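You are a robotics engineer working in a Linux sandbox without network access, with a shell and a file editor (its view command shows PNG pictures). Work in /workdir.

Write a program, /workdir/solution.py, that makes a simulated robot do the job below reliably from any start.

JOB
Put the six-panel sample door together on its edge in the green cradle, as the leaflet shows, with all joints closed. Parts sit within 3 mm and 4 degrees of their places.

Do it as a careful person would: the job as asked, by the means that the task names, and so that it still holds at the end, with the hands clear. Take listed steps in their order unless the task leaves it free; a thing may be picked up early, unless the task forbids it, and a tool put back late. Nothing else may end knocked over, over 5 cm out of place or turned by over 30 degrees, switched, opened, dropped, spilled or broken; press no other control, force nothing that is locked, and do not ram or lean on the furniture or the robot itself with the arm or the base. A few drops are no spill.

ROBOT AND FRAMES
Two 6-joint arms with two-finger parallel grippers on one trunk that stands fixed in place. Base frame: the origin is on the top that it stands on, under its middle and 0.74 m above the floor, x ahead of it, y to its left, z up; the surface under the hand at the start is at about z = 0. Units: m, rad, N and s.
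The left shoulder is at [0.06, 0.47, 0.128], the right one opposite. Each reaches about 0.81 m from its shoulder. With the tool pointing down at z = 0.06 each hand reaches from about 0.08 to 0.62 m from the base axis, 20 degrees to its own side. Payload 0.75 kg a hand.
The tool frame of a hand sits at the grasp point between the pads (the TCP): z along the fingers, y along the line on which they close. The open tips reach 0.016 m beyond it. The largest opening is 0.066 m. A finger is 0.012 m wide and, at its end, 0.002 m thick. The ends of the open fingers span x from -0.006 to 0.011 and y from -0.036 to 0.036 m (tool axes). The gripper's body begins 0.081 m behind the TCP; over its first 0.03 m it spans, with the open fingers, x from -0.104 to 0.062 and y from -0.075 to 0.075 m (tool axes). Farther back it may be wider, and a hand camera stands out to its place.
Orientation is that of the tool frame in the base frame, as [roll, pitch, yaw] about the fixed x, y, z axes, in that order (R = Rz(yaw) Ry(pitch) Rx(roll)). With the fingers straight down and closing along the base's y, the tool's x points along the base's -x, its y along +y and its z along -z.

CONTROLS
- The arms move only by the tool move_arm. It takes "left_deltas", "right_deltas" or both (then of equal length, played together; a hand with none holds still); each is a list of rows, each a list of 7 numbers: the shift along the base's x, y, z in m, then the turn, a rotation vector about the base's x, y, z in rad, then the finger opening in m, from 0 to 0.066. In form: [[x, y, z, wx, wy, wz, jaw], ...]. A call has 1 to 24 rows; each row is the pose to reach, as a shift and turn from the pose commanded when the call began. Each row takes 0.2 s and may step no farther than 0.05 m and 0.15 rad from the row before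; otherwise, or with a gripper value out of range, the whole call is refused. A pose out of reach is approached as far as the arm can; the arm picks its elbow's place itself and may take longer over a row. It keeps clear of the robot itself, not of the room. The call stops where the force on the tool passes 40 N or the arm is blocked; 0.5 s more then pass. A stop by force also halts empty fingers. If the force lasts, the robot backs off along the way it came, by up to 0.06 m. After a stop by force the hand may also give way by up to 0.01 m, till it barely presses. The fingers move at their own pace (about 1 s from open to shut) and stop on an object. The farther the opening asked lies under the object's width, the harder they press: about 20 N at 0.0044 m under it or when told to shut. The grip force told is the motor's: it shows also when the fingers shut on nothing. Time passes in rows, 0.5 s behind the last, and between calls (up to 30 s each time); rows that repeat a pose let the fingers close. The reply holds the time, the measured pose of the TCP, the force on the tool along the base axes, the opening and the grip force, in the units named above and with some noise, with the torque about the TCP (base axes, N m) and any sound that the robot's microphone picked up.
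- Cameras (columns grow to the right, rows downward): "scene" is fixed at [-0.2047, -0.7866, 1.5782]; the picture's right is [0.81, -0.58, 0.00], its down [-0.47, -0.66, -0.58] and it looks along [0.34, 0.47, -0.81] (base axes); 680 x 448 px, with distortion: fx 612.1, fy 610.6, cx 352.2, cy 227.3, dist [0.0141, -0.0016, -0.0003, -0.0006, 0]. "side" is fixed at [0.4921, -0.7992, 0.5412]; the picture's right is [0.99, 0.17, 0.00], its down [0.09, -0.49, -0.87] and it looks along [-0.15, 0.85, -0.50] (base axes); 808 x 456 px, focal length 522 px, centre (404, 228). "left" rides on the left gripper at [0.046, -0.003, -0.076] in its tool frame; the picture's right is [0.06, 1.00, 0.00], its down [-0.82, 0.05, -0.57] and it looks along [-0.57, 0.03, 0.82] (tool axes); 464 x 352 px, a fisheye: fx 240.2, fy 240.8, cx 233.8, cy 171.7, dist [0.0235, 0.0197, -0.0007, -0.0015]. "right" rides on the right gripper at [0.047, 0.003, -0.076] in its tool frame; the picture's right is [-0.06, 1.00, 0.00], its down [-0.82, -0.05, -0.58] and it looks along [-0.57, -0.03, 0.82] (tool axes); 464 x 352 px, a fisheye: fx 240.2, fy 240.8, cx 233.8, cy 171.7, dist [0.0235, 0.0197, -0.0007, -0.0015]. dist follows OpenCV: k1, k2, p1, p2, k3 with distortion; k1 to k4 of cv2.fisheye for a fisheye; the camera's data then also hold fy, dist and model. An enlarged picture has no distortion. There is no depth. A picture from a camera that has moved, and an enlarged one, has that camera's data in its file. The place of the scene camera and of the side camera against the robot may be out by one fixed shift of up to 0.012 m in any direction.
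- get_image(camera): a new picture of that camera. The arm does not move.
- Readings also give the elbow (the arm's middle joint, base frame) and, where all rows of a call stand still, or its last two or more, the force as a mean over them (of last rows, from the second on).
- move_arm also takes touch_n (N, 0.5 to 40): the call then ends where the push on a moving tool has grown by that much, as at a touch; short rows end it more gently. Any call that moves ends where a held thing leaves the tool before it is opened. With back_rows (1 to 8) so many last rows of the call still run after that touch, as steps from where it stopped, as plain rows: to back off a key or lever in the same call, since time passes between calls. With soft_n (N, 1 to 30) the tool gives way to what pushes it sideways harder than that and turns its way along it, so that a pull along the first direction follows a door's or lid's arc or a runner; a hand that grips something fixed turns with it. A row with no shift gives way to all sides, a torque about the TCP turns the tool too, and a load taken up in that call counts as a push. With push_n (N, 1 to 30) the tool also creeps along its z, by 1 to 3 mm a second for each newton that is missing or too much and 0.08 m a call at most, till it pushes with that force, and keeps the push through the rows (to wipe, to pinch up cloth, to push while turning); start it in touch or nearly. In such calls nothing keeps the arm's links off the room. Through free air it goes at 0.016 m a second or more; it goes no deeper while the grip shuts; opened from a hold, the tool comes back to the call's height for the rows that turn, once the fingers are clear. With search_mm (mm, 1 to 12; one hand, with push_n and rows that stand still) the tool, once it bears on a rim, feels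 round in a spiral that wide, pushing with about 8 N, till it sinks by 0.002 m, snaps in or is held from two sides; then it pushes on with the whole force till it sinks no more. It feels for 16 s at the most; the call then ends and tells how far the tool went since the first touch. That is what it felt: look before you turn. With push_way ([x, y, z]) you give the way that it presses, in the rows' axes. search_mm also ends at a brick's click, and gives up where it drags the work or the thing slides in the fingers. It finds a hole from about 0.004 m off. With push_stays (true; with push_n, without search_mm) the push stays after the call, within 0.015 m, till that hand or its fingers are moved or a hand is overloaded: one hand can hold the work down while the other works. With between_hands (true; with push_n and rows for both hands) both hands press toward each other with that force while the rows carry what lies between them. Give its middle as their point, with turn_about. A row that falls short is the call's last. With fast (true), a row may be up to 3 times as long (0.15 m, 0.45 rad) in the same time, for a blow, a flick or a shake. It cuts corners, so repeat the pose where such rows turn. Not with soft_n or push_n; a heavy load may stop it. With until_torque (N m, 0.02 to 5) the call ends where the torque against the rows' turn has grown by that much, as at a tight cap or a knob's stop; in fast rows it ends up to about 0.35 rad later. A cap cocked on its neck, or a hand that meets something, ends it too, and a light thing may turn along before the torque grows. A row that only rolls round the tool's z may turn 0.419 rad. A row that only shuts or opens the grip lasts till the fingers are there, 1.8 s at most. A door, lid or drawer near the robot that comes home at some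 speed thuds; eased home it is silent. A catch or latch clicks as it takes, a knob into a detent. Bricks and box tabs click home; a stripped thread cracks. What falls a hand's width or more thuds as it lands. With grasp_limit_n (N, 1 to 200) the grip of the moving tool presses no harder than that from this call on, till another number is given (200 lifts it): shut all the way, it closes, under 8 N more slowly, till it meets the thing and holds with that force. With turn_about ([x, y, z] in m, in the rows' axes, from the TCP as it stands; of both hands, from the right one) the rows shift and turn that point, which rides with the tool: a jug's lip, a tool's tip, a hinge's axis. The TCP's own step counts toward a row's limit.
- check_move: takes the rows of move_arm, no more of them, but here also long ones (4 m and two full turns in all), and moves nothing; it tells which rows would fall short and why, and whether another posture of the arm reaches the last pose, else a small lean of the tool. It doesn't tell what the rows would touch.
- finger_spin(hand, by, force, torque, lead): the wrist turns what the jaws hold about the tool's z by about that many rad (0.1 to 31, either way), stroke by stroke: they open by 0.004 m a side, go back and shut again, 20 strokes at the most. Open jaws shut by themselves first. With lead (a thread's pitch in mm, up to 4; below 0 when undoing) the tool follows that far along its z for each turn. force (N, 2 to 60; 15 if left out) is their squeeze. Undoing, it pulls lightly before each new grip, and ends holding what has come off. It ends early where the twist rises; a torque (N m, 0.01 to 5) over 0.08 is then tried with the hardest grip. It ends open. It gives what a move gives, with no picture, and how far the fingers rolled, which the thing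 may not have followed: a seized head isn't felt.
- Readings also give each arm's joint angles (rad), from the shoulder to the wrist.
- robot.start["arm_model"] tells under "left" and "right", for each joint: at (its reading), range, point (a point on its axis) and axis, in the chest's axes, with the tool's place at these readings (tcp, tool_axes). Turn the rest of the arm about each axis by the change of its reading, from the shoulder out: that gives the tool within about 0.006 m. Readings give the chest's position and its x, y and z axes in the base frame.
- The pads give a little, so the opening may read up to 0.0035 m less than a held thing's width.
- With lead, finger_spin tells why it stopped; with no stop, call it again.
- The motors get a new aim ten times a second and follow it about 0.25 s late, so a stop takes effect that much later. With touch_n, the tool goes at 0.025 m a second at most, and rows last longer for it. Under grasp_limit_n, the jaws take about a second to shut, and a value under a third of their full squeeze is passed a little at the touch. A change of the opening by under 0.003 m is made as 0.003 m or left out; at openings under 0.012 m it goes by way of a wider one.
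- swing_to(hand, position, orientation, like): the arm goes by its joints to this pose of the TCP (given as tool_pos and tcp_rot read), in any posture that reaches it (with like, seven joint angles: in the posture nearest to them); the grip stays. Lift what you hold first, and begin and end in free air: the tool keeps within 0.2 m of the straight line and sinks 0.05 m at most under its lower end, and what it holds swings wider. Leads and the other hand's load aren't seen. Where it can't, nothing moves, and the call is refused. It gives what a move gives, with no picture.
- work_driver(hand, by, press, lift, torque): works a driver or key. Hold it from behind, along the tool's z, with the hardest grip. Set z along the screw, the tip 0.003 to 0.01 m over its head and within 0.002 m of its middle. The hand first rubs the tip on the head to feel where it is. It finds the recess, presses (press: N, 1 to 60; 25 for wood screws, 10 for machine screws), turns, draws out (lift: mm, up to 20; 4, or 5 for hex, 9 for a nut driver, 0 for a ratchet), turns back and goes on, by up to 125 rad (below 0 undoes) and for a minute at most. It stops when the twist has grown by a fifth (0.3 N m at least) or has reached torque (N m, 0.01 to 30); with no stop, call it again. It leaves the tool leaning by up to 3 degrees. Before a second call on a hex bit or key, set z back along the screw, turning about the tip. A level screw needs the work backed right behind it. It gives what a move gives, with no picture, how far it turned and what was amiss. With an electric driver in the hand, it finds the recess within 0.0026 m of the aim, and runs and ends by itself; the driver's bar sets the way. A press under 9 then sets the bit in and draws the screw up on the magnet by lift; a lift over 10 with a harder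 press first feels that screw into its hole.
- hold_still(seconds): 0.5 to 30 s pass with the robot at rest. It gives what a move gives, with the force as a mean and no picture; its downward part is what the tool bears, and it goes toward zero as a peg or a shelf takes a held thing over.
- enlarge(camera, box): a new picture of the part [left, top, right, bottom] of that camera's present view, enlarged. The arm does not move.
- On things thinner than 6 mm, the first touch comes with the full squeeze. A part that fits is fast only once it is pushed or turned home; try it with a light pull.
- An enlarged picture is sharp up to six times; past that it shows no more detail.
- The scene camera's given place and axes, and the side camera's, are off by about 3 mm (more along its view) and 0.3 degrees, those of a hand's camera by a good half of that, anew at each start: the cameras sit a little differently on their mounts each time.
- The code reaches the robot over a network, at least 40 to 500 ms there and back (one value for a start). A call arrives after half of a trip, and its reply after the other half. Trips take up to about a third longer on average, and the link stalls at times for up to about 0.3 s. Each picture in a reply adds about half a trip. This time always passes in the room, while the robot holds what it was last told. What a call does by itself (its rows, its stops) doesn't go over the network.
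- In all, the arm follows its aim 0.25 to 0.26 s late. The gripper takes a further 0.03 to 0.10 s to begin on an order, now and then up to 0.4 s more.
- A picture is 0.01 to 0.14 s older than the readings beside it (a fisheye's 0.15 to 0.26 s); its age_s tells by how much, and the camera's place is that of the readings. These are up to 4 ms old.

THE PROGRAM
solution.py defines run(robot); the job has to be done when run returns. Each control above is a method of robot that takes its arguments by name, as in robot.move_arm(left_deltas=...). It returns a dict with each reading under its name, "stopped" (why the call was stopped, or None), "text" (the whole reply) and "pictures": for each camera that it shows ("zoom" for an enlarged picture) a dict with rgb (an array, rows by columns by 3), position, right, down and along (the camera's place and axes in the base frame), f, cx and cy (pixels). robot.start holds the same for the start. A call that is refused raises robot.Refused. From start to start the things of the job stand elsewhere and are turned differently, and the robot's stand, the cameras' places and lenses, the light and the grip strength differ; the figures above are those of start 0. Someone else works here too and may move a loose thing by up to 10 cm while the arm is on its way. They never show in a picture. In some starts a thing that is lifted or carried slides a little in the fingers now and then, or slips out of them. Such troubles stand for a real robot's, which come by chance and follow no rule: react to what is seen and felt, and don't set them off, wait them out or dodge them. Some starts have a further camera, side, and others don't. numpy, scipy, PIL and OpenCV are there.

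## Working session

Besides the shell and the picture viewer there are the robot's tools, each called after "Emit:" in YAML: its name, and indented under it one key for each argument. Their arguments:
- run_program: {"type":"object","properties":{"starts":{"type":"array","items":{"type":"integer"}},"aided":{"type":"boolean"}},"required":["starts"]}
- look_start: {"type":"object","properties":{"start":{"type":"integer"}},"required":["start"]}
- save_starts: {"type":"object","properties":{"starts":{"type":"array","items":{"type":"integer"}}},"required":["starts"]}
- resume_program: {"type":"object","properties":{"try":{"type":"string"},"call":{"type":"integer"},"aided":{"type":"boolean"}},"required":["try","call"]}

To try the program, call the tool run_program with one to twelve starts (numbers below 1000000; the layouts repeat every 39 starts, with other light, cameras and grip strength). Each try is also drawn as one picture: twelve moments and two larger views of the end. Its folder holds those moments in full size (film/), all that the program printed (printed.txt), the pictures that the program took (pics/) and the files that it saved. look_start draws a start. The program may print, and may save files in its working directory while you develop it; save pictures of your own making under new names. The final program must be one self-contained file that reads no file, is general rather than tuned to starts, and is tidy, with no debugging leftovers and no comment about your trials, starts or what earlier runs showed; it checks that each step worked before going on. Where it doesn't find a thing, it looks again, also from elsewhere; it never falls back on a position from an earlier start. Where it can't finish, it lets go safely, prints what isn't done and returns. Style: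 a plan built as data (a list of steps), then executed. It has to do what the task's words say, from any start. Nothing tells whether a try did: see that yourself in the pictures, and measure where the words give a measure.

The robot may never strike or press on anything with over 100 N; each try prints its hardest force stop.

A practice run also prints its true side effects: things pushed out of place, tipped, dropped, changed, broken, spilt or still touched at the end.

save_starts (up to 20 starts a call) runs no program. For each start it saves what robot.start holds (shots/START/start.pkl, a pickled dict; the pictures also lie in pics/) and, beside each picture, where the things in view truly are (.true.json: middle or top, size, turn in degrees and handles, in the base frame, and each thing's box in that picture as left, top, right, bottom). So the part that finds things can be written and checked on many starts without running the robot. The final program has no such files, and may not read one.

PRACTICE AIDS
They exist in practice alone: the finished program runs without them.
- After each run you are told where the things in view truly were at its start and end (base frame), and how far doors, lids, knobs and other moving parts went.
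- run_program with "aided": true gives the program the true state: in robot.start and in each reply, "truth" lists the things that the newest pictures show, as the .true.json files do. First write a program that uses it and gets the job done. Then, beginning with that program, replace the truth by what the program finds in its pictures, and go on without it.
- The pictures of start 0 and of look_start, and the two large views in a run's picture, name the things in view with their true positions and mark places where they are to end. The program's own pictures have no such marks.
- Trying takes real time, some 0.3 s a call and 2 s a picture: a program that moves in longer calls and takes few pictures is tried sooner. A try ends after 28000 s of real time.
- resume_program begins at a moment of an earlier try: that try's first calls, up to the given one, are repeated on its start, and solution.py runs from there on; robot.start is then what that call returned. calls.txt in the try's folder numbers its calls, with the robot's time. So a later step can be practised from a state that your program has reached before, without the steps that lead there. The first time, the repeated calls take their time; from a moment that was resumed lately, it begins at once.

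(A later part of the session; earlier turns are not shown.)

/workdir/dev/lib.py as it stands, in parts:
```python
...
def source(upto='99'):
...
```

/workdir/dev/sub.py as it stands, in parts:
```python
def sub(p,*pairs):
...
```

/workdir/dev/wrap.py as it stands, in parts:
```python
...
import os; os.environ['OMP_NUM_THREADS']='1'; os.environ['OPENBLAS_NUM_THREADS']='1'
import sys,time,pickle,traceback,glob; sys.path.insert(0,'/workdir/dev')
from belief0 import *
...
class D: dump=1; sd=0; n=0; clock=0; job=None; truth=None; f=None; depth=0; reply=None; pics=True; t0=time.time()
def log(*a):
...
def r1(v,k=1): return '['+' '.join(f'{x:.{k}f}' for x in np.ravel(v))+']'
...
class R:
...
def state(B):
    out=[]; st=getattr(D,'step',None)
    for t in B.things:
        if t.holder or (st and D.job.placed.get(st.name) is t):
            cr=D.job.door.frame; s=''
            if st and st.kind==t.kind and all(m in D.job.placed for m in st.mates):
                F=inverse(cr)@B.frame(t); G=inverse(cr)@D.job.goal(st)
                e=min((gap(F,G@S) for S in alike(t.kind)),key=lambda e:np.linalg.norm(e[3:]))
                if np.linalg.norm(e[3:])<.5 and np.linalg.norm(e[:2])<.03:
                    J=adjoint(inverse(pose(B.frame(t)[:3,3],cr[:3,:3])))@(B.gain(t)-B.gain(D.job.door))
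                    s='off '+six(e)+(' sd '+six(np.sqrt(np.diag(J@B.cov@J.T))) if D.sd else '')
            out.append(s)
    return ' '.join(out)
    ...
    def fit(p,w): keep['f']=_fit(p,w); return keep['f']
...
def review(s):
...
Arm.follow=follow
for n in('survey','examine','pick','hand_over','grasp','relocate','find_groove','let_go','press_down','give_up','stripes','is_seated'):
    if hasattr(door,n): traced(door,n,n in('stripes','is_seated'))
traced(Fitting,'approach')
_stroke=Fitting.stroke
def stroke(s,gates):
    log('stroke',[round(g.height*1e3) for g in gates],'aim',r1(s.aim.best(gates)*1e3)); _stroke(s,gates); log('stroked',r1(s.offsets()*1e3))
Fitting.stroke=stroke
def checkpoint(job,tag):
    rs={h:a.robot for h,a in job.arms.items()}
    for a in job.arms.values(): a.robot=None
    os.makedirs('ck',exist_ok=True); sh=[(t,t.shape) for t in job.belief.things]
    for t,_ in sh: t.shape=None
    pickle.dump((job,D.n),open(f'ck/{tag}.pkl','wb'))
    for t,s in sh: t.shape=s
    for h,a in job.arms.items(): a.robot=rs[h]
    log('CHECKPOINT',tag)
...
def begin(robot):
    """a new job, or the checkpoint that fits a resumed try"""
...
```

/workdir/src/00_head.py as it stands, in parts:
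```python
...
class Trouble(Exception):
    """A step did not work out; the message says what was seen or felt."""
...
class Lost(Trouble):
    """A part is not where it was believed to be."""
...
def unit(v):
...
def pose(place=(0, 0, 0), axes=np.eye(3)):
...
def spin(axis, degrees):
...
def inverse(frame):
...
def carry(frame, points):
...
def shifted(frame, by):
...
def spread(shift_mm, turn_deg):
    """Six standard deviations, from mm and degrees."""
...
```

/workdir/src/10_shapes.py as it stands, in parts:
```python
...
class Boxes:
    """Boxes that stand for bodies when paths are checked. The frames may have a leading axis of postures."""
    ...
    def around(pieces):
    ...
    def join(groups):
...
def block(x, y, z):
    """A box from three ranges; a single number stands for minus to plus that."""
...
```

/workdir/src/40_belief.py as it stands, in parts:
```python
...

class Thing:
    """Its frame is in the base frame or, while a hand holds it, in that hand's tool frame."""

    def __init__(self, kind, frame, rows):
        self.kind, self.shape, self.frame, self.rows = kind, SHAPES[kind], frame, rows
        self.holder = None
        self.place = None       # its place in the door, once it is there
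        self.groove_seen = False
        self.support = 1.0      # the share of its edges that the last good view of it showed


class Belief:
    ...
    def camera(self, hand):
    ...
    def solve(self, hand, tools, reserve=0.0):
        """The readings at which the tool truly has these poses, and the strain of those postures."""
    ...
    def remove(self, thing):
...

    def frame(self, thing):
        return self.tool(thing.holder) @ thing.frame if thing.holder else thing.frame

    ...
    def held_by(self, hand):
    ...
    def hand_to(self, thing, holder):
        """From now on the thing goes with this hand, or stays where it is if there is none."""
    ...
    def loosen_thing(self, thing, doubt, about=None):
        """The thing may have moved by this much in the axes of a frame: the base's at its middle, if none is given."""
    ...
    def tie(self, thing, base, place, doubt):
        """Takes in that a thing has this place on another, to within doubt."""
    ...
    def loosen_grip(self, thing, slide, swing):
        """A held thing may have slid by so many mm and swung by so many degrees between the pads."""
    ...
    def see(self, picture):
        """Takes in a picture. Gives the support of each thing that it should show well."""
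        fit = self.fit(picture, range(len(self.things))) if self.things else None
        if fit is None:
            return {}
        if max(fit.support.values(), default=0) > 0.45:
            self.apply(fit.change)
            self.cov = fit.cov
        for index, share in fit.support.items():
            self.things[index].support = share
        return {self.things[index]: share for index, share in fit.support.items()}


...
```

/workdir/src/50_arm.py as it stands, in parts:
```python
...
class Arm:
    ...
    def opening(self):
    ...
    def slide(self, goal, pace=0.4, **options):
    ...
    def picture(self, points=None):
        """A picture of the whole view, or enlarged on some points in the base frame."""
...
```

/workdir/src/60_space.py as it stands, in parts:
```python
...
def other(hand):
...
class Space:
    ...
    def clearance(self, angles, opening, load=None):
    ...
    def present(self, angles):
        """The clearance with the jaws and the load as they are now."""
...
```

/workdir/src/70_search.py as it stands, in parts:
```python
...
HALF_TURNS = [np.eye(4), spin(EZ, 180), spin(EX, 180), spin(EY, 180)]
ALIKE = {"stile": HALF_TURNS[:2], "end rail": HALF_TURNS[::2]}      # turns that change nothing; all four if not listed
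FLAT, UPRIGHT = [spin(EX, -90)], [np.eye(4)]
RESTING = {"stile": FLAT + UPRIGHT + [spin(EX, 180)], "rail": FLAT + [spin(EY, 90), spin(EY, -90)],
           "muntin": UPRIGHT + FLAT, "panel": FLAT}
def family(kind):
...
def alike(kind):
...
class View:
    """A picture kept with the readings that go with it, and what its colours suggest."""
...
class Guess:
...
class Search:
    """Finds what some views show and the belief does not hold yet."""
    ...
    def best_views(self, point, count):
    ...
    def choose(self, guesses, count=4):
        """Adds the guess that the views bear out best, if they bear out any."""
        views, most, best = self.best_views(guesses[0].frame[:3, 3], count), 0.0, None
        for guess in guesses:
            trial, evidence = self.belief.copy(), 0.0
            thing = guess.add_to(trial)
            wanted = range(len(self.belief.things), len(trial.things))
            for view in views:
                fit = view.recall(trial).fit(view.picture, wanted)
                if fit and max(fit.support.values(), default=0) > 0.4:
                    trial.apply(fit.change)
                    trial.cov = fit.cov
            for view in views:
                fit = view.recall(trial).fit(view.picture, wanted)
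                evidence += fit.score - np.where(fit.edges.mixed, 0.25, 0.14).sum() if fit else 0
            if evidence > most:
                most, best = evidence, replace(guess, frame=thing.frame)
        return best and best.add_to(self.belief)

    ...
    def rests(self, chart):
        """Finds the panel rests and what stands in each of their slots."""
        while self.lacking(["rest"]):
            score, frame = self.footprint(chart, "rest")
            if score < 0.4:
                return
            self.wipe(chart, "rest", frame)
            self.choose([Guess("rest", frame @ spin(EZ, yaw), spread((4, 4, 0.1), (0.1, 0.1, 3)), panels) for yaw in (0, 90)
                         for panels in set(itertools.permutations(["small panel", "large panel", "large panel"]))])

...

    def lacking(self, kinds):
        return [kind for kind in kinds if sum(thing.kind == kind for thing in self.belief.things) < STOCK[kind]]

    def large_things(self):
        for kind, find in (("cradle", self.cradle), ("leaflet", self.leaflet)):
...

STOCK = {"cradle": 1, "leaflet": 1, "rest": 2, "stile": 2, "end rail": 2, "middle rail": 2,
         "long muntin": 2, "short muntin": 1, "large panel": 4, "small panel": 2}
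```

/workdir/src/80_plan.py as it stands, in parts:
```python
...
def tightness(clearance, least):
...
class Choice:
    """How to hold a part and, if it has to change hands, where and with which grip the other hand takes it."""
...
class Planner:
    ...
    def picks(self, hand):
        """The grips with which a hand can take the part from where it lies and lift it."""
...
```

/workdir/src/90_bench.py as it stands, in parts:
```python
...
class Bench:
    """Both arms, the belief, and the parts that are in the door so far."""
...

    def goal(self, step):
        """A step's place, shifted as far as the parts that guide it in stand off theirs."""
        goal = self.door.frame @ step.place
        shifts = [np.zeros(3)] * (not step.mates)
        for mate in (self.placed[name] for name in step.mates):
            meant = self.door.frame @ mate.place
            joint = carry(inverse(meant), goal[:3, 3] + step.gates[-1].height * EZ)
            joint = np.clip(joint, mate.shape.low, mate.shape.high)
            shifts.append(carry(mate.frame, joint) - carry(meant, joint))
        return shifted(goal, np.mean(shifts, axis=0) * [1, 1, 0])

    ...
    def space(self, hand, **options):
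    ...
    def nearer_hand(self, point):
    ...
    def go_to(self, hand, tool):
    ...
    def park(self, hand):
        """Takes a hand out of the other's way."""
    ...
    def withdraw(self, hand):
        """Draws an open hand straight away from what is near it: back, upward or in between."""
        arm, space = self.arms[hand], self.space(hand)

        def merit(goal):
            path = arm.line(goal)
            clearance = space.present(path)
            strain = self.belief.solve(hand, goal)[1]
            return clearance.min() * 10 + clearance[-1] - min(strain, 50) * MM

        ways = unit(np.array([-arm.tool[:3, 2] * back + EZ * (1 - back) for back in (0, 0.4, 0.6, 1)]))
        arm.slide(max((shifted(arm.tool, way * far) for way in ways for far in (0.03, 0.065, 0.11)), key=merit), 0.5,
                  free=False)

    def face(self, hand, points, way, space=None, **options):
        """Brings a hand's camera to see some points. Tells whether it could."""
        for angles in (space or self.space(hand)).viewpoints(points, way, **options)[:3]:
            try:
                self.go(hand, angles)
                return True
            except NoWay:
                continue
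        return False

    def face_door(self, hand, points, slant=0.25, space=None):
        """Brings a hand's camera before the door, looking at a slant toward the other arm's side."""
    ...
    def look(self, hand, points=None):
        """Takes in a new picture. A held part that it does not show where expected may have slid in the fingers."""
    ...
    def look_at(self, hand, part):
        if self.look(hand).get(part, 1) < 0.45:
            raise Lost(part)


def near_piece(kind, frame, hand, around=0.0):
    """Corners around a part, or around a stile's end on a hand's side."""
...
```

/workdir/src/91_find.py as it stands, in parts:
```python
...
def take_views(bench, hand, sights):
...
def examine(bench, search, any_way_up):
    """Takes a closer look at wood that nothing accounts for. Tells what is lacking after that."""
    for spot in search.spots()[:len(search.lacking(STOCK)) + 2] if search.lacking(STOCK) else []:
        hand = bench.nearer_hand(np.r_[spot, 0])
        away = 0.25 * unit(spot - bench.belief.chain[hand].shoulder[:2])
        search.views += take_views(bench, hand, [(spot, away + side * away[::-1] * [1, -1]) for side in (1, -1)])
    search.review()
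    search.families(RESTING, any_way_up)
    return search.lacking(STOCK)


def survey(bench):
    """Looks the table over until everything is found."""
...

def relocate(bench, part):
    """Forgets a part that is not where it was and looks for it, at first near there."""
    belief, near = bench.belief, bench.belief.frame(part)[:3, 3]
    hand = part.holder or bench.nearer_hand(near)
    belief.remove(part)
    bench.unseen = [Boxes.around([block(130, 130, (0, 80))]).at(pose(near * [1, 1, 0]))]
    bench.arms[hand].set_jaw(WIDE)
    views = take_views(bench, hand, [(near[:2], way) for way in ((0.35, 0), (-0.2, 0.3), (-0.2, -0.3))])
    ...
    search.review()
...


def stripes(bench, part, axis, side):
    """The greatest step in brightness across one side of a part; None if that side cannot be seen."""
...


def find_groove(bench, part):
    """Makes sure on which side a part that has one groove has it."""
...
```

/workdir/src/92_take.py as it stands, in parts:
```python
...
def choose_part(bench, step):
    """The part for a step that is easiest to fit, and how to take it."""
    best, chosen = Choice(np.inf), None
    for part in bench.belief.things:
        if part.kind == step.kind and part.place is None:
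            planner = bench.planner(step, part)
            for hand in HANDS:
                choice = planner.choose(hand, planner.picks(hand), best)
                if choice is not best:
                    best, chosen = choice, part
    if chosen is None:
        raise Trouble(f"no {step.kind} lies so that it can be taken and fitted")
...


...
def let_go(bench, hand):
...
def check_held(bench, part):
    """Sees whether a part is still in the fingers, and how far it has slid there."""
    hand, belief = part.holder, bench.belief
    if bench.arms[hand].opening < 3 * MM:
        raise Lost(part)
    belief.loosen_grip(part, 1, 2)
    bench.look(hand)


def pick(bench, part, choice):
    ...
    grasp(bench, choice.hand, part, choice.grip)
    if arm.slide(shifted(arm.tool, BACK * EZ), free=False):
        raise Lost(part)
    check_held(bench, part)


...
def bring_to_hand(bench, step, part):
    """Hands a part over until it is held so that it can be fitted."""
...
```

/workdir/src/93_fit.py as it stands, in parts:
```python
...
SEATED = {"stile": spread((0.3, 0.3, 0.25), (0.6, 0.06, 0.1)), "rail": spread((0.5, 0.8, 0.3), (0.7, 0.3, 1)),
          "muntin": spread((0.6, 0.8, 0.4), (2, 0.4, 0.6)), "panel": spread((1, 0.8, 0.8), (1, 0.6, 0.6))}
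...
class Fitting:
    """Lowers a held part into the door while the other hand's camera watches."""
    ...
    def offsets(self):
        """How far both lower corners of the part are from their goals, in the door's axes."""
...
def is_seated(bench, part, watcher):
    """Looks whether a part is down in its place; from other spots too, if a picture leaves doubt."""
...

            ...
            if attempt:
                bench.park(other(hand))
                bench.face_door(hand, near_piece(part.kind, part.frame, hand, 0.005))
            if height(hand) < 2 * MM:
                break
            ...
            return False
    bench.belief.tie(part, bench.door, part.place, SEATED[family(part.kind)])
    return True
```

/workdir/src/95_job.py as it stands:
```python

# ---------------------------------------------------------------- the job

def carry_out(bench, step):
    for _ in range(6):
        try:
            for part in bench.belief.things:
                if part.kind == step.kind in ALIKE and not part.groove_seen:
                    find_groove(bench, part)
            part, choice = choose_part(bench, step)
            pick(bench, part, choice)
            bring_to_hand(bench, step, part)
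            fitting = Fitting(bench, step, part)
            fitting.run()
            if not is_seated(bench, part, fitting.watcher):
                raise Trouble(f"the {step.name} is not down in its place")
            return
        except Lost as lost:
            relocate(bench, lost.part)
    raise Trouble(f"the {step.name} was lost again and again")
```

```bash
cd /workdir; cat > /tmp/e.py <<'EOF'
import sys; sys.path.insert(0,'/workdir/dev')
from sub import sub
s=open('/workdir/src/91_find.py').read()
i=s.index('def relocate('); j=s.index('def stripes(')
s=s[:i]+'''def find_in_door(bench, step):
    """Looks for a step's part anywhere on its way into the door."""
    goal, top, views = bench.goal(step), step.gates[0].height, []
    for hand, slant in itertools.product(HANDS, (0.1, 0.7)):
        points = near_piece(step.kind, goal, hand)
        bench.park(other(hand))
        if bench.face_door(hand, np.vstack([points, points + top * EZ]), slant):
            views.append(View(bench.belief, bench.arms[hand].picture()))
    search = Search(bench.belief, views)
    search.review()
    doubt = spread((2, 2, 3), (3, 1.5, 0.7) if step.kind == "stile" else (3, 4, 2))
    if part := search.choose([Guess(step.kind, shifted(goal, rise * EZ), doubt) for rise in np.arange(0, top + 0.006, 0.006)]):
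        part.groove_seen = True
        search.review()
    return part


def find_in_hand(bench, part):
    """Looks with both cameras how a part sits in the fingers."""
    watcher, points = other(part.holder), carry(bench.belief.frame(part), part.shape.corners)
    bench.belief.loosen_grip(part, 10, 20)
    bench.look(part.holder)
    if bench.face(watcher, points, unit(points.mean(0) - bench.belief.camera(watcher)[:3, 3]), within=40, far=(0.2, 0.3)):
        bench.look(watcher)


def relocate(bench, step, part):
    """Looks for a part that is not where it was: there, in the door, nearby, and at last anywhere."""
    if part.holder:
        return find_in_hand(bench, part)
    belief, near = bench.belief, part.frame[:2, 3]
    belief.remove(part)
    bench.back_off()
    if part.kind == step.kind and np.linalg.norm(near - bench.goal(step)[:2, 3]) < 0.04 and find_in_door(bench, step):
        return
    bench.unseen = [Boxes.around([block(130, 130, (0, 80))]).at(pose([*near, 0]))]
    views = take_views(bench, bench.nearer_hand(np.r_[near, 0]), [(near, way) for way in ((0.35, 0), (-0.2, 0.3), (-0.2, -0.3))])
    search = Search(belief, views)
    search.review()
    search.choose([Guess(part.kind, part.frame, spread((3, 3, 1), (2, 2, 4)))])
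    if examine(bench, search, any_way_up=True):
        survey(bench)
    bench.unseen = []


'''+s[j:]
open('/workdir/src/91_find.py','w').write(s)
sub('src/91_find.py','search.lacking(','bench.belief.lacking(',
'''    bench.park(other(hand))
    if not bench.face(hand, points[::31], unit(-side * part.frame[:3, axis] - EZ), within=12, far=(0.15, 0.22)):
''','''    outward = side * part.frame[:3, axis]
    bench.park(other(hand))
    if outward[2] < -0.5 or not bench.face(hand, points[::31], -outward - EZ, within=12, far=(0.15, 0.22)):
''','bench.belief.lacking(STOCK)','bench.belief.lacking()')
sub('src/70_search.py','''    def lacking(self, kinds):
        return [kind for kind in kinds if sum(thing.kind == kind for thing in self.belief.things) < STOCK[kind]]

''','','self.lacking(','self.belief.lacking(','''

STOCK = {"cradle": 1, "leaflet": 1, "rest": 2, "stile": 2, "end rail": 2, "middle rail": 2,
         "long muntin": 2, "short muntin": 1, "large panel": 4, "small panel": 2}
''','','''        views, most, best = self.best_views(''','''        views, most, best = self.best_views(''')
sub('src/40_belief.py','''class Thing:''','''STOCK = {"cradle": 1, "leaflet": 1, "rest": 2, "stile": 2, "end rail": 2, "middle rail": 2,
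         "long muntin": 2, "short muntin": 1, "large panel": 4, "small panel": 2}


class Thing:''','''        self.support = 1.0      # the share of its edges that the last good view of it showed
''','','''        for index, share in fit.support.items():
            self.things[index].support = share
''','','''    def frame(self, thing):''','''    def lacking(self, kinds=STOCK):
        return [kind for kind in kinds if sum(thing.kind == kind for thing in self.things) < STOCK[kind]]

    def frame(self, thing):''')
sub('src/90_bench.py','''    def face(self, hand''','''    def back_off(self):
        for hand in HANDS:
            if self.space(hand).present(self.arms[hand].angles)[0] < 0.015:
                self.withdraw(hand)

    def face(self, hand''',
'''        if self.look(hand).get(part, 1) < 0.45:
            raise Lost(part)
''','''        """Takes in a new picture, which has to show a part and its loose neighbours where they are believed to be."""
        for thing, share in self.look(hand).items():
            near = np.linalg.norm(gap(self.belief.frame(thing), self.belief.frame(part))[:3]) < 0.15
            if share < (0.45 if thing is part else 0.2 * (near and thing in self.loose_parts())):
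                raise Lost(thing)
''',
'''    def goal(self, step):''','''    def loose_parts(self, kind=None):
        return [thing for thing in self.belief.things
                if thing.kind in FACES and thing not in self.placed.values() and kind in (None, thing.kind)]

    def goal(self, step):''',
'Draws an open hand straight away','Draws a hand straight away')
sub('src/92_take.py',
'''    """The part for a step that is easiest to fit, and how to take it."""
    best, chosen = Choice(np.inf), None
    for part in bench.belief.things:
        if part.kind == step.kind and part.place is None:
            planner = bench.planner(step, part)
            for hand in HANDS:
                choice = planner.choose(hand, planner.picks(hand), best)
                if choice is not best:
                    best, chosen = choice, part
''','''    """The part for a step that is in the door's way, or else the easiest to fit, and how to take it."""
    best, chosen, parts = Choice(np.inf), None, bench.loose_parts(step.kind)
    door = Boxes.around([block(205, 20, (0, 300))]).at(bench.door.frame)
    for part in [part for part in parts if part.shape.boxes.at(part.frame).clearance(door)[0] < 0] or parts:
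        if part.kind in ALIKE and not part.groove_seen:
            find_groove(bench, part)
        planner = bench.planner(step, part)
        for hand in HANDS:
            choice = planner.choose(hand, planner.picks(hand), best)
            if choice is not best:
                best, chosen = choice, part
''',
'''    hand, belief = part.holder, bench.belief
    if bench.arms[hand].opening < 3 * MM:
        raise Lost(part)
    belief.loosen_grip(part, 1, 2)
    bench.look(hand)
''','''    bench.belief.loosen_grip(part, 1, 2)
    bench.look(part.holder)
''','Sees whether a part is still in the fingers, and how far it has slid there.','Sees how far a part has slid in the fingers.',
'''    if arm.slide(shifted(arm.tool, BACK * EZ), free=False):
        raise Lost(part)
    check_held(bench, part)
''','''    for _ in range(5):
        if stopped := arm.slide(shifted(arm.tool, BACK * EZ), free=False):
            raise Trouble(f"a {part.kind} cannot be lifted: {stopped}")
        if bench.space(choice.hand).present(arm.angles)[0] > 4 * MM:
            break
    check_held(bench, part)
''')
open('/workdir/src/92_take.py','a').write('''

def put_down(bench, part):
    """Lays a held part on a free spot of the table."""
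    hand, belief, count = part.holder, bench.belief, 4000
    ways = np.array([way @ turned for way in RESTING[family(part.kind)] + UPRIGHT for turned in HALF_TURNS])
    frames = np.array([spin(EZ, yaw) for yaw in belief.random.uniform(0, 360, count)]) @ belief.random.choice(ways, count)
    frames[:, :2, 3] = belief.random.uniform([0.15, -0.5], [0.65, 0.5], (count, 2))
    frames[:, 2, 3] = np.abs(frames[:, 2, :3]) @ part.shape.high + MM
    angles, strain = belief.solve(hand, frames @ inverse(part.frame))
    others = Boxes.join([thing.shape.boxes.at(belief.frame(thing)) for thing in belief.things if thing is not part])
    room = bench.space(hand, other_arm=False).clearance(angles, belief.opening[hand] + JAW_ROOM)
    cost = strain + tightness(room, 2 * MM) + 50 * frames[:, 2, 3] + tightness(part.shape.boxes.at(frames).clearance(others), 0.02)
    if cost.min() == np.inf:
        raise Trouble(f"there is no free spot for a {part.kind}")
    bench.park(other(hand))
    bench.go_to(hand, shifted(frames[cost.argmin()], BACK * EZ) @ inverse(part.frame))
    check_held(bench, part)
    bench.arms[hand].slide(frames[cost.argmin()] @ inverse(part.frame), 0.2, free=False)
    belief.hand_to(part, None)
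    belief.loosen_thing(part, spread((2, 2, 1), 2))
    let_go(bench, hand)
''')
open('/workdir/src/95_job.py','w').write('''

# ---------------------------------------------------------------- the job

def lying_in_place(bench, step):
    """A loose part that has come to lie in a step's place, if there is one."""
    for part, turned in itertools.product(bench.loose_parts(step.kind), alike(step.kind)):
        off = carry(part.frame, part.shape.corners) - carry(bench.door.frame @ step.place @ turned, part.shape.corners)
        if not part.holder and np.abs(off).max() < 2.5 * MM:
            part.place = step.place @ turned
            return part
    return None


def advance(bench, step):
    """One go at a step, from whatever state it is in."""
    if bench.belief.lacking():
        survey(bench)
    part = lying_in_place(bench, step)
    if part is None:
        part = bench.belief.held_by("left") or bench.belief.held_by("right")
        if part is None:
            part, choice = choose_part(bench, step)
            pick(bench, part, choice)
        bring_to_hand(bench, step, part)
        fitting = Fitting(bench, step, part)
        fitting.run()
        if not is_seated(bench, part, fitting.watcher):
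            raise Lost(part)
    bench.belief.tie(part, bench.door, part.place, SEATED[family(part.kind)])
    bench.placed[step.name] = part


def carry_out(bench, step, goes=10):
    """Works on a step until its part is seen in its place."""
    trouble = None
    for _ in range(goes):
        try:
            if isinstance(trouble, Lost):
                relocate(bench, step, trouble.part)
            elif trouble:
                bench.back_off()
            return advance(bench, step)
        except Trouble as caught:
            trouble = caught
            print(f"{step.name}: {trouble}")
    raise trouble


def check_door(bench):
    """Looks whether every part still shows in its place, with each hand's camera on its own half."""
    support = dict.fromkeys(bench.placed.values(), 0.0)
    for hand, _ in itertools.product(HANDS * 2, range(2)):
        if min(support.values()) < 0.5:
            points = [carry(part.frame, part.shape.corners) for part, share in support.items() if share < 0.5]
            points = min(points, key=lambda corners: np.linalg.norm(corners.mean(0) - bench.belief.chain[hand].shoulder))
            bench.park(other(hand))
            bench.face_door(hand, points)
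            for part, share in bench.look(hand).items():
                if part in support:
                    support[part] = max(support[part], share)
    return [name for name, part in bench.placed.items() if support[part] < 0.5]


def clear_away(bench):
    """Lays down what is held and takes both hands off the work."""
    for _ in range(3):
        try:
            bench.back_off()
            for part in bench.loose_parts():
                if part.holder:
                    put_down(bench, part)
            for hand in HANDS:
                bench.park(hand)
            return
        except Trouble as trouble:
            print(trouble)


def run(robot):
    bench, doubtful = Bench(robot), []
    try:
        for step in PLAN:
            carry_out(bench, step)
        doubtful = check_door(bench)
    except Trouble as trouble:
        print(f"Giving up: {trouble}")
    finally:
        clear_away(bench)
    undone = [step.name for step in PLAN if step.name not in bench.placed] + doubtful
    print("Not seen in place: " + ", ".join(undone) if undone else "The door is together.")
''')
sub('src/93_fit.py','''    bench.belief.tie(part, bench.door, part.place, SEATED[family(part.kind)])
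    return True''','''    return True''')
sub('dev/wrap.py',"'find_groove','let_go','press_down','give_up',","'find_groove','let_go','press_down','put_down','find_in_door','find_in_hand','check_door',","n in('stripes','is_seated')","n in('stripes','is_seated','check_door')",
"_stroke(s,gates); log('stroked',r1(s.offsets()*1e3))","r=_stroke(s,gates); log('stroked',r,r1(s.offsets()*1e3)); return r",
"def checkpoint(job,tag):","door.print=lambda *a: log('CAUGHT',*a)\ndef checkpoint(job,tag):",
"if t.holder or (st and D.job.placed.get(st.name) is t):","if t.holder or (st and t.place is not None and t not in D.job.placed.values()):")
EOF
python /tmp/e.py; cat > dev/driver.py <<'EOF'
import sys; sys.path.insert(0,'/workdir/dev')
from wrap import *
def run(robot):
    job,tag=begin(robot); k=int(tag or 0)
    try:
        for i in range(k,15):
            checkpoint(job,i); D.step=PLAN[i]; log('STEP',i,PLAN[i].name); carry_out(job,PLAN[i])
        checkpoint(job,15); print('doubtful',door.check_door(job))
    except Exception as e:
        log(traceback.format_exc()); print('ERR',getattr(D,'step',None) and D.step.name,repr(e)[:200])
    try: clear_away(job)
    except Exception as e: log(traceback.format_exc()); print('ERR clearing',repr(e)[:200])
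    print('calls',D.n,'real',round(time.time()-D.t0),'cpu',round(time.process_time()))
EOF
cp dev/driver.py solution.py; python -m pyflakes --version 2>/dev/null; python -c "
import sys; sys.path.insert(0,'/workdir/dev')
from wrap import *
print('ok')"; grep -n "near_piece\|\.support\b" src/*.py | cut -c1-140
```

```text
ok
src/40_belief.py:247:            support = edges.support(matched)
src/40_belief.py:259:        if max(fit.support.values(), default=0) > 0.45:
src/40_belief.py:262:        return {self.things[index]: share for index, share in fit.support.items()}
src/70_search.py:147:                if fit and max(fit.support.values(), default=0) > 0.4:
src/90_bench.py:124:def near_piece(kind, frame, hand, around=0.0):
src/91_find.py:54:        points = near_piece(step.kind, goal, hand)
src/93_fit.py:66:        points = near_piece(self.part.kind, self.bench.goal(self.step), self.watcher, 0.012)
src/93_fit.py:71:        piece = near_piece(self.part.kind, self.belief.frame(self.part), self.watcher)
src/93_fit.py:154:        support = bench.look(hand, near_piece(part.kind, part.frame, hand, 0.005)).get(part, 0)
src/93_fit.py:155:        off = carry(bench.door.frame @ part.place @ inverse(part.frame), points := near_piece(part.kind, part.frame, hand)
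src/93_fit.py:164:                bench.face_door(hand, near_piece(part.kind, part.frame, hand, 0.005))
```

```bash
cd /workdir; cat dev/fake.py; cat > dev/names.py <<'EOF'
# undefined and unused global names, unknown attributes, long lines
import sys,ast,builtins,re; sys.path.insert(0,'/workdir/dev'); import lib, symtable
src=lib.source(); top=symtable.symtable(src,'s','exec'); G={s.get_name() for s in top.get_symbols() if s.is_assigned() or s.is_imported() or s.is_namespace()}
used=set()
def walk(t):
    for s in t.get_symbols():
        if s.is_referenced() and (s.is_global() or t is top):
            used.add(s.get_name())
            if s.get_name() not in G and not hasattr(builtins,s.get_name()): print('undefined',s.get_name(),'in',t.get_name())
        if t is not top and t.get_type()=='function' and s.is_local() and not s.is_referenced() and not s.get_name().startswith(('_','.')) and s.get_name()!='self':
            if not any(s.get_name() in [x.get_name() for x in c.get_symbols()] for c in t.get_children()): print('unused local',s.get_name(),'in',t.get_name())
    for c in t.get_children(): walk(c)
walk(top); print('unused',sorted(G-used-{'run'}))
tree=ast.parse(src); attrs={n.attr for n in ast.walk(tree) if isinstance(n,ast.Attribute) and isinstance(n.ctx,ast.Load)}
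print('unused methods',[f.name for c in ast.walk(tree) if isinstance(c,ast.ClassDef) for f in c.body if isinstance(f,ast.FunctionDef) and f.name not in attrs and not f.name.startswith('__')])
print('lines',src.count('\n'),'long',sum(len(l)>120 for l in src.splitlines()))
EOF
python dev/names.py
```

```text
# a stand-in robot without physics, for catching slips of the pen
import sys,pickle; sys.path.insert(0,'/workdir/dev')
import numpy as np
from scipy.spatial.transform import Rotation as Ro
class Fake:
    class Refused(Exception): pass
    def __init__(s,n):
        s.start=pickle.load(open(f'/workdir/shots/{n}/start.pkl','rb')); s.st=dict(s.start); s.M={}
        for h in('left','right'):
            c=s.start['pictures'][h]; R=Ro.from_euler('xyz',s.st[h+'_tcp_rot']).as_matrix(); s.M[h]=(R.T@(c['position']-s.st[h+'_tool_pos']),R.T@np.array([c['right'],c['down'],c['along']]).T)
    def move_arm(s,**k):
        for h in('left','right'):
            rows=k.get(h+'_deltas')
            if rows:
                a=np.vstack([np.zeros(7),rows]); assert np.linalg.norm(np.diff(a[:,:3],axis=0),axis=1).max()<=.05
                r=Ro.from_rotvec(a[:,3:6]); assert (r[1:]*r[:-1].inv()).magnitude().max()<=.15
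                s.st[h+'_tool_pos']=np.array(s.st[h+'_tool_pos'])+rows[-1][:3]; s.st[h+'_tcp_rot']=(r[-1]*Ro.from_euler('xyz',s.st[h+'_tcp_rot'])).as_euler('xyz'); s.st[h+'_gripper_width']=rows[-1][6]
        return dict(s.st)
    def enlarge(s,camera,box):
        h=camera; R=Ro.from_euler('xyz',s.st[h+'_tcp_rot']).as_matrix(); A=R@s.M[h][1]
        return dict(pictures=dict(zoom=dict(rgb=np.full((464,464,3),128,np.uint8),position=s.st[h+'_tool_pos']+R@s.M[h][0],right=A[:,0],down=A[:,1],along=A[:,2],f=250,cx=232,cy=270)))
unused local end in genexpr
unused local inward in chamfered
unused local axis in mirrored
unused local spacing in __init__
unused local line in seek
unused local found in support
unused local viewer in bodies
unused local use in fit
unused local marks in paced
unused local without in __init__
unused local hand in avoid
unused local inward in stopovers
unused local doubt in parts
unused local chart in matches
unused local name in families
unused local middles in spots
unused local angles in reach
unused local hand in best_fits
unused local leeway in best_fits
unused local kind in loose_parts
unused local side in park
unused local away in examine
unused local aside in survey
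unused local doubt in find_in_door
unused local door in choose_part
unused local height in gates_ahead
unused []
unused methods []
lines 2250 long 19
```

```bash
cd /workdir; sed -i '/unused local/d; /s.is_local() and not s.is_referenced/d' dev/names.py; python dev/names.py
```

```text
unused []
unused methods []
lines 2250 long 19
```

Emit:
run_program:
  starts: [4,7,9,10,11,14]

```text
start 4: the program ran to its end; ended at 1034 s after 606 calls; force stops 0; side effects: none; picture: runs/023_start4/film.png
truly, at the start (base frame, m): door stile middle [0.213, -0.022, 0.01], turned -80.0 degrees; door stile middle [0.32, 0.024, 0.01], turned -93.0 degrees; end rail middle [0.285, 0.273, 0.01], turned -87.0 degrees; middle rail middle [0.305, 0.44, 0.01], turned -81.0 degrees; middle rail middle [0.266, 0.351, 0.01], turned -95.0 degrees; end rail middle [0.286, 0.527, 0.01], turned -90.0 degrees; long muntin middle [0.498, 0.295, 0.012], turned -105.0 degrees; short muntin middle [0.446, 0.475, 0.012], turned -179.0 degrees; long muntin middle [0.589, 0.311, 0.012], turned 120.0 degrees; large door panel middle [0.347, -0.338, 0.042], turned -82.0 degrees; small door panel middle [0.252, -0.351, 0.042], turned -82.0 degrees; large door panel middle [0.299, -0.344, 0.042], turned -82.0 degrees; large door panel middle [0.495, -0.33, 0.042], turned -65.0 degrees; small door panel middle [0.539, -0.31, 0.042], turned -65.0 degrees; large door panel middle [0.452, -0.351, 0.042], turned -65.0 degrees; panel rest middle [0.299, -0.344, 0.01], turned -82.0 degrees
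truly, at the end (base frame, m): door stile middle [0.213, -0.022, 0.01], turned -80.0 degrees; door stile middle [0.403, 0.019, 0.028], turned -90.0 degrees; end rail middle [0.403, -0.163, 0.107], turned 91.0 degrees; middle rail middle [0.403, 0.063, 0.107], turned -90.0 degrees; middle rail middle [0.403, -0.025, 0.107], turned -90.0 degrees; end rail middle [0.403, 0.201, 0.107], turned -89.0 degrees; long muntin middle [0.498, 0.295, 0.012], turned -105.0 degrees; short muntin middle [0.446, 0.44, 0.012], turned 124.0 degrees; long muntin middle [0.589, 0.311, 0.012], turned 120.0 degrees; large door panel middle [0.403, 0.132, 0.069], turned -90.0 degrees; small door panel middle [0.251, -0.351, 0.042], turned -82.0 degrees; large door panel middle [0.299, -0.345, 0.042], turned -82.0 degrees; large door panel middle [0.495, -0.33, 0.042], turned -65.0 degrees; small door panel middle [0.539, -0.31, 0.042], turned -65.0 degrees; large door panel middle [0.452, -0.351, 0.042], turned -65.0 degrees; panel rest middle [0.299, -0.345, 0.01], turned -82.0 degrees
ERR lower left panel Trouble('no large panel lies so that it can be taken and fitted')
calls 606 real 893 cpu 92

start 7: the program ran to its end; ended at 1434 s after 872 calls; force stops 0; side effects: none; picture: runs/023_start7/film.png
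truly, at the start (base frame, m): door stile middle [0.195, 0.022, 0.01], turned -91.0 degrees; door stile middle [0.317, 0.016, 0.01], turned -90.0 degrees; end rail middle [0.328, 0.269, 0.01], turned -82.0 degrees; middle rail middle [0.304, 0.425, 0.01], turned -85.0 degrees; middle rail middle [0.392, 0.358, 0.01], turned -96.0 degrees; end rail middle [0.358, 0.512, 0.01], turned -104.0 degrees; long muntin middle [0.58, 0.527, 0.012], turned -16.0 degrees; short muntin middle [0.584, 0.395, 0.012], turned -47.0 degrees; long muntin middle [0.564, 0.303, 0.012], turned -167.0 degrees; large door panel middle [0.276, -0.288, 0.042], turned -88.0 degrees; small door panel middle [0.18, -0.291, 0.042], turned -88.0 degrees; large door panel middle [0.228, -0.29, 0.042], turned -88.0 degrees; large door panel middle [0.539, -0.295, 0.042], turned -101.0 degrees; small door panel middle [0.586, -0.304, 0.042], turned -101.0 degrees; large door panel middle [0.492, -0.286, 0.042], turned -101.0 degrees; panel rest middle [0.228, -0.29, 0.01], turned -88.0 degrees
truly, at the end (base frame, m): door stile middle [0.403, 0.02, 0.186], turned -90.0 degrees; door stile middle [0.403, 0.02, 0.028], turned -90.0 degrees; end rail middle [0.403, 0.202, 0.107], turned -90.0 degrees; middle rail middle [0.403, -0.024, 0.107], turned -90.0 degrees; middle rail middle [0.403, 0.064, 0.107], turned -90.0 degrees; end rail middle [0.403, -0.161, 0.107], turned 90.0 degrees; long muntin middle [0.403, -0.092, 0.107], turned -90.0 degrees; short muntin middle [0.403, 0.02, 0.107], turned -90.0 degrees; long muntin middle [0.403, 0.132, 0.107], turned -90.0 degrees; large door panel middle [0.403, -0.092, 0.144], turned 90.0 degrees; small door panel middle [0.403, 0.021, 0.069],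 turned 90.0 degrees; large door panel middle [0.403, -0.092, 0.069], turned 90.0 degrees; large door panel middle [0.403, 0.132, 0.069], turned 90.0 degrees; small door panel middle [0.403, 0.02, 0.144], turned -90.0 degrees; large door panel middle [0.403, 0.132, 0.144], turned -90.0 degrees; panel rest middle [0.227, -0.29, 0.01], turned -88.0 degrees
doubtful ['lower left panel', 'lower middle panel', 'lower right panel', 'upper left panel', 'upper middle panel', 'upper right panel']
calls 872 real 1322 cpu 85

start 9: the program ran to its end; ended at 855 s after 503 calls; force stops 0; side effects: none; picture: runs/023_start9/film.png
truly, at the start (base frame, m): door stile middle [0.202, -0.011, 0.01], turned -79.0 degrees; door stile middle [0.321, -0.047, 0.01], turned -94.0 degrees; end rail middle [0.271, 0.241, 0.01], turned -88.0 degrees; middle rail middle [0.292, 0.361, 0.01], turned -95.0 degrees; middle rail middle [0.321, 0.3, 0.01], turned -88.0 degrees; end rail middle [0.279, 0.441, 0.01], turned -80.0 degrees; long muntin middle [0.499, 0.148, 0.012], turned 61.0 degrees; short muntin middle [0.6, 0.378, 0.012], turned -84.0 degrees; long muntin middle [0.491, 0.309, 0.012], turned -41.0 degrees; large door panel middle [0.337, -0.336, 0.042], turned -87.0 degrees; small door panel middle [0.241, -0.341, 0.042], turned -87.0 degrees; large door panel middle [0.289, -0.338, 0.042], turned -87.0 degrees; large door panel middle [0.547, -0.357, 0.042], turned -67.0 degrees; small door panel middle [0.592, -0.339, 0.042], turned -67.0 degrees; large door panel middle [0.503, -0.376, 0.042], turned -67.0 degrees; panel rest middle [0.289, -0.338, 0.01], turned -87.0 degrees
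truly, at the end (base frame, m): door stile middle [0.202, -0.011, 0.01], turned -79.0 degrees; door stile middle [0.403, -0.029, 0.028], turned -90.0 degrees; end rail middle [0.271, 0.241, 0.01], turned -88.0 degrees; middle rail middle [0.292, 0.361, 0.01], turned -95.0 degrees; middle rail middle [0.321, 0.3, 0.01], turned -88.0 degrees; end rail middle [0.279, 0.441, 0.01], turned -80.0 degrees; long muntin middle [0.499, 0.148, 0.012], turned 61.0 degrees; short muntin middle [0.6, 0.378, 0.012], turned -84.0 degrees; long muntin middle [0.491, 0.309, 0.012], turned -41.0 degrees; large door panel middle [0.337, -0.336, 0.042], turned -87.0 degrees; small door panel middle [0.241, -0.341, 0.042], turned -87.0 degrees; large door panel middle [0.289, -0.338, 0.042], turned -87.0 degrees; large door panel middle [0.547, -0.357, 0.042], turned -67.0 degrees; small door panel middle [0.592, -0.339, 0.042], turned -67.0 degrees; large door panel middle [0.503, -0.376, 0.042], turned -67.0 degrees; panel rest middle [0.289, -0.338, 0.01], turned -87.0 degrees
ERR left end rail Lost('a end rail is not where it was')
calls 503 real 601 cpu 55

start 10: the program ran to its end; ended at 1535 s after 873 calls; force stops 0; side effects: none; picture: runs/023_start10/film.png
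truly, at the start (base frame, m): door stile middle [0.162, -0.037, 0.01], turned -100.0 degrees; door stile middle [0.261, -0.032, 0.01], turned -94.0 degrees; end rail middle [0.201, 0.232, 0.01], turned -96.0 degrees; middle rail middle [0.352, 0.371, 0.01], turned -85.0 degrees; middle rail middle [0.245, 0.306, 0.01], turned -90.0 degrees; end rail middle [0.242, 0.465, 0.01], turned -65.0 degrees; long muntin middle [0.418, 0.197, 0.012], turned 101.0 degrees; short muntin middle [0.449, 0.038, 0.012], turned 129.0 degrees; long muntin middle [0.496, 0.338, 0.012], turned 114.0 degrees; large door panel middle [0.296, -0.396, 0.042], turned -94.0 degrees; small door panel middle [0.2, -0.39, 0.042], turned -94.0 degrees; large door panel middle [0.248, -0.393, 0.042], turned -94.0 degrees; large door panel middle [0.419, -0.38, 0.042], turned -99.0 degrees; small door panel middle [0.467, -0.387, 0.042], turned -99.0 degrees; large door panel middle [0.372, -0.373, 0.042], turned -99.0 degrees; door leaflet middle [0.602, -0.006, 0.133], turned -87.0 degrees
truly, at the end (base frame, m): door stile middle [0.353, -0.03, 0.186], turned -90.0 degrees; door stile middle [0.353, -0.03, 0.028], turned -90.0 degrees; end rail middle [0.353, 0.152, 0.107], turned -90.0 degrees; middle rail middle [0.353, 0.014, 0.107], turned -90.0 degrees; middle rail middle [0.353, -0.074, 0.107], turned -90.0 degrees; end rail middle [0.354, -0.212, 0.107], turned 90.0 degrees; long muntin middle [0.353, -0.141, 0.107], turned -90.0 degrees; short muntin middle [0.353, -0.03, 0.107], turned 90.0 degrees; long muntin middle [0.353, 0.082, 0.107], turned -90.0 degrees; large door panel middle [0.353, 0.082, 0.069], turned 90.0 degrees; small door panel middle [0.353, -0.029, 0.144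], turned 90.0 degrees; large door panel middle [0.354, -0.141, 0.144], turned 90.0 degrees; large door panel middle [0.353, -0.142, 0.069], turned 90.0 degrees; small door panel middle [0.353, -0.03, 0.069], turned -90.0 degrees; large door panel middle [0.353, 0.083, 0.144], turned -90.0 degrees; panel rest middle [0.419, -0.38, 0.01], turned -99.0 degrees
doubtful ['lower left panel', 'lower middle panel', 'lower right panel', 'upper left panel', 'upper middle panel', 'upper right panel']
calls 873 real 1399 cpu 97

start 11: the program ran to its end; ended at 801 s after 436 calls; force stops 0; side effects: none; picture: runs/023_start11/film.png
truly, at the start (base frame, m): door stile middle [0.198, 0.022, 0.01], turned -85.0 degrees; door stile middle [0.304, 0.013, 0.01], turned -92.0 degrees; end rail middle [0.266, 0.272, 0.01], turned -93.0 degrees; middle rail middle [0.293, 0.424, 0.01], turned -90.0 degrees; middle rail middle [0.365, 0.343, 0.01], turned -101.0 degrees; end rail middle [0.393, 0.492, 0.01], turned -92.0 degrees; long muntin middle [0.501, 0.191, 0.012], turned 176.0 degrees; short muntin middle [0.647, 0.228, 0.012], turned -112.0 degrees; long muntin middle [0.613, 0.409, 0.012], turned -177.0 degrees; large door panel middle [0.244, -0.324, 0.042], turned -113.0 degrees; small door panel middle [0.155, -0.286, 0.042], turned -113.0 degrees; large door panel middle [0.199, -0.305, 0.042], turned -113.0 degrees; large door panel middle [0.393, -0.286, 0.042], turned -89.0 degrees; small door panel middle [0.441, -0.285, 0.042], turned -89.0 degrees; large door panel middle [0.345, -0.286, 0.042], turned -89.0 degrees; panel rest middle [0.199, -0.305, 0.01], turned -113.0 degrees
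truly, at the end (base frame, m): door stile middle [0.198, 0.022, 0.01], turned -85.0 degrees; door stile middle [0.403, 0.021, 0.028], turned -90.0 degrees; end rail middle [0.403, -0.161, 0.107], turned 91.0 degrees; middle rail middle [0.403, -0.023, 0.107], turned -90.0 degrees; middle rail middle [0.403, 0.065, 0.107], turned -90.0 degrees; end rail middle [0.403, 0.203, 0.107], turned -90.0 degrees; long muntin middle [0.403, 0.133, 0.107], turned 90.0 degrees; short muntin middle [0.647, 0.228, 0.012], turned -112.0 degrees; long muntin middle [0.613, 0.409, 0.012], turned -177.0 degrees; large door panel middle [0.244, -0.324, 0.042], turned -113.0 degrees; small door panel middle [0.155, -0.286, 0.042], turned -113.0 degrees; large door panel middle [0.199, -0.305, 0.042], turned -113.0 degrees; large door panel middle [0.403, 0.133, 0.069], turned 90.0 degrees; small door panel middle [0.403, 0.021, 0.069], turned -90.0 degrees; large door panel middle [0.403, -0.091, 0.069], turned 90.0 degrees; panel rest middle [0.391, -0.286, 0.01], turned -89.0 degrees
ERR middle muntin Trouble('no short muntin lies so that it can be taken and fitted')
calls 436 real 712 cpu 58

start 14: the program ran to its end; ended at 1763 s after 952 calls; force stops 0; side effects: none; picture: runs/023_start14/film.png
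truly, at the start (base frame, m): door stile middle [0.216, 0.006, 0.01], turned -90.0 degrees; door stile middle [0.293, 0.024, 0.01], turned -97.0 degrees; end rail middle [0.298, 0.267, 0.01], turned -88.0 degrees; middle rail middle [0.3, 0.419, 0.01], turned -83.0 degrees; middle rail middle [0.256, 0.336, 0.01], turned -81.0 degrees; end rail middle [0.321, 0.48, 0.01], turned -90.0 degrees; long muntin middle [0.562, 0.359, 0.012], turned -52.0 degrees; short muntin middle [0.357, 0.562, 0.012], turned 37.0 degrees; long muntin middle [0.464, 0.266, 0.012], turned 173.0 degrees; large door panel middle [0.267, -0.314, 0.042], turned -109.0 degrees; small door panel middle [0.176, -0.283, 0.042], turned -109.0 degrees; large door panel middle [0.222, -0.299, 0.042], turned -109.0 degrees; large door panel middle [0.456, -0.336, 0.042], turned -57.0 degrees; small door panel middle [0.496, -0.31, 0.042], turned -57.0 degrees; large door panel middle [0.416, -0.363, 0.042], turned -57.0 degrees; panel rest middle [0.222, -0.299, 0.01], turned -109.0 degrees
truly, at the end (base frame, m): door stile middle [0.404, 0.02, 0.186], turned -90.0 degrees; door stile middle [0.403, 0.02, 0.028], turned -90.0 degrees; end rail middle [0.404, 0.201, 0.107], turned -90.0 degrees; middle rail middle [0.403, -0.024, 0.107], turned -90.0 degrees; middle rail middle [0.403, 0.063, 0.107], turned -90.0 degrees; end rail middle [0.403, -0.163, 0.107], turned 90.0 degrees; long muntin middle [0.403, -0.093, 0.107], turned 90.0 degrees; short muntin middle [0.403, 0.02, 0.107], turned -90.0 degrees; long muntin middle [0.403, 0.131, 0.107], turned 90.0 degrees; large door panel middle [0.403, 0.131, 0.069], turned -90.0 degrees; small door panel middle [0.403, 0.02, 0.069], turned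 90.0 degrees; large door panel middle [0.404, 0.131, 0.144], turned 90.0 degrees; large door panel middle [0.403, -0.092, 0.144], turned 90.0 degrees; small door panel middle [0.403, 0.02, 0.144], turned 90.0 degrees; large door panel middle [0.403, -0.093, 0.069], turned -90.0 degrees; panel rest middle [0.455, -0.337, 0.01], turned -58.0 degrees
doubtful ['lower left panel', 'lower middle panel', 'lower right panel', 'upper left panel', 'upper middle panel', 'upper right panel']
calls 952 real 1632 cpu 92
```

```bash
cd /workdir; python dev/top.py '023*' | cut -c1-700
```

```text
023_start10  |0@0 <survey@0>PlH. |1@113 Pl. |2@157 Pl<T:grasp@161><T:pick@161><left middle rail: a middle rail is not where it was@161><reloc@161>Pl... |3@220 Pl. |4@258 PlH. |5@311 Pr<T:grasp@323><T:pick@323><lower left panel: a large panel is not where it was@323><reloc@323>PrH.. |6@385 Pr.. |7@425 Pr.. |8@463 Pl.....<left muntin: the left muntin does not go in@516>... |9@553 <middle muntin: no short muntin lies so that it can be@553>Pl<middle muntin: the middle muntin is not held so that @570>H.. |10@615 PlH.. |11@671 Pr.. |12@711 Pr.. |13@750 Pr.. |14@788 PlH.. end@872
023_start11  |0@0 <survey@0>PlH. |1@104 Pl. |2@146 Pl. |3@179 Pl. |4@214 PlH. |5@266 PrH.. |6@323 Pr.. |7@361 Pr.. |8@399 Pl.. |9@435 <middle muntin: no short muntin lies so that it can be@435><middle muntin: no short muntin lies so that it can be@435><middle muntin: no short muntin lies so that it can be@435><middle muntin: no short muntin lies so that it can be@435><middle muntin: no short muntin lies so that it can be@435><middle muntin: no short muntin lies so that it can be@435><middle muntin: no short muntin lies so that it can be@435><middle muntin: no short muntin lies so that it can be@435><middle muntin: no short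 muntin lies so that it can be@435><middle muntin: no short muntin lie
023_start14  |0@0 <survey@0>PlH. |1@106 Pl. |2@148 Pl. |3@183 Pl<T:grasp@192><T:pick@192><right middle rail: a end rail is not where it was@192><reloc@192>Pl. |4@235 PlH. |5@291 PrH.. |6@346 Pr.. |7@386 Pr.. |8@422 Pl..<left muntin: the left muntin does not go in@455>..... |9@506 Pl...... |10@575 PlH............<right muntin: the right muntin does not go in@708>.. |11@735 PrH.. |12@793 Pr.. |13@833 Pr.. |14@872 PlH. end@951
023_start4  |0@0 <survey@0>PlH. |1@118 <T:stripes@121><T:find_groove@121><left end rail: a middle rail is not where it was@121><reloc@121>Pl<DROP@155><T:approach@155><left end rail: a end rail is not where it was@155><reloc@155><T:stripes@171><T:find_groove@171><left end rail: a short muntin is not where it was@171><reloc@171>Pl..... |2@256 Pl<DROP@272><T:pick@272><left middle rail: a middle rail is not where it was@272><reloc@272>Pl. |3@319 Pl.. |4@366 PlH. |5@420 PrH..<unseated@488><lower left panel: a large panel is not where it was@488><reloc@488>Pl<left None ['left hand out of reach, approached @519>HH..<unseated@593><lower left panel: a large panel is not where it was@593><reloc@593><l
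023_start7  |0@0 <survey@0>PlH. |1@111 Pl. |2@156 Pl. |3@191 Pl. |4@224 PlH. |5@277 PrH.. |6@333 Pr..<right None ['heard: thud'] F [0.9 0.3 0.3]@366> |7@369 Pr.. |8@408 Pl......<left muntin: the left muntin does not go in@472>..... |9@520 Pl... |10@567 PlH..<right muntin: the right muntin does not go in@616>HH.. |11@675 Pr.. |12@717 Pr.. |13@753 Pr.. |14@792 PlH. end@871
023_start9  |0@0 <survey@0>Pl<DROP@72><T:pick@72><bottom stile: a stile is not where it was@72><reloc@72>Pl<T:grasp@103><T:pick@103><bottom stile: a stile is not where it was@103><reloc@103>Pl<T:grasp@127><T:pick@127><bottom stile: a stile is not where it was@127><reloc@127>Pl<T:grasp@151><T:pick@151><bottom stile: a stile is not where it was@151><reloc@151>Pl<T:grasp@175><T:pick@175><bottom stile: a stile is not where it was@175><reloc@175>Pl<T:grasp@199><T:pick@199><bottom stile: a stile is not where it was@199><reloc@199>PlH. |1@271 Pl<T:grasp@295><T:pick@295><left end rail: a end rail is not where it was@295><reloc@295>Pl<T:grasp@319><T:pick@319><left end rail: a end rail is not where it
```

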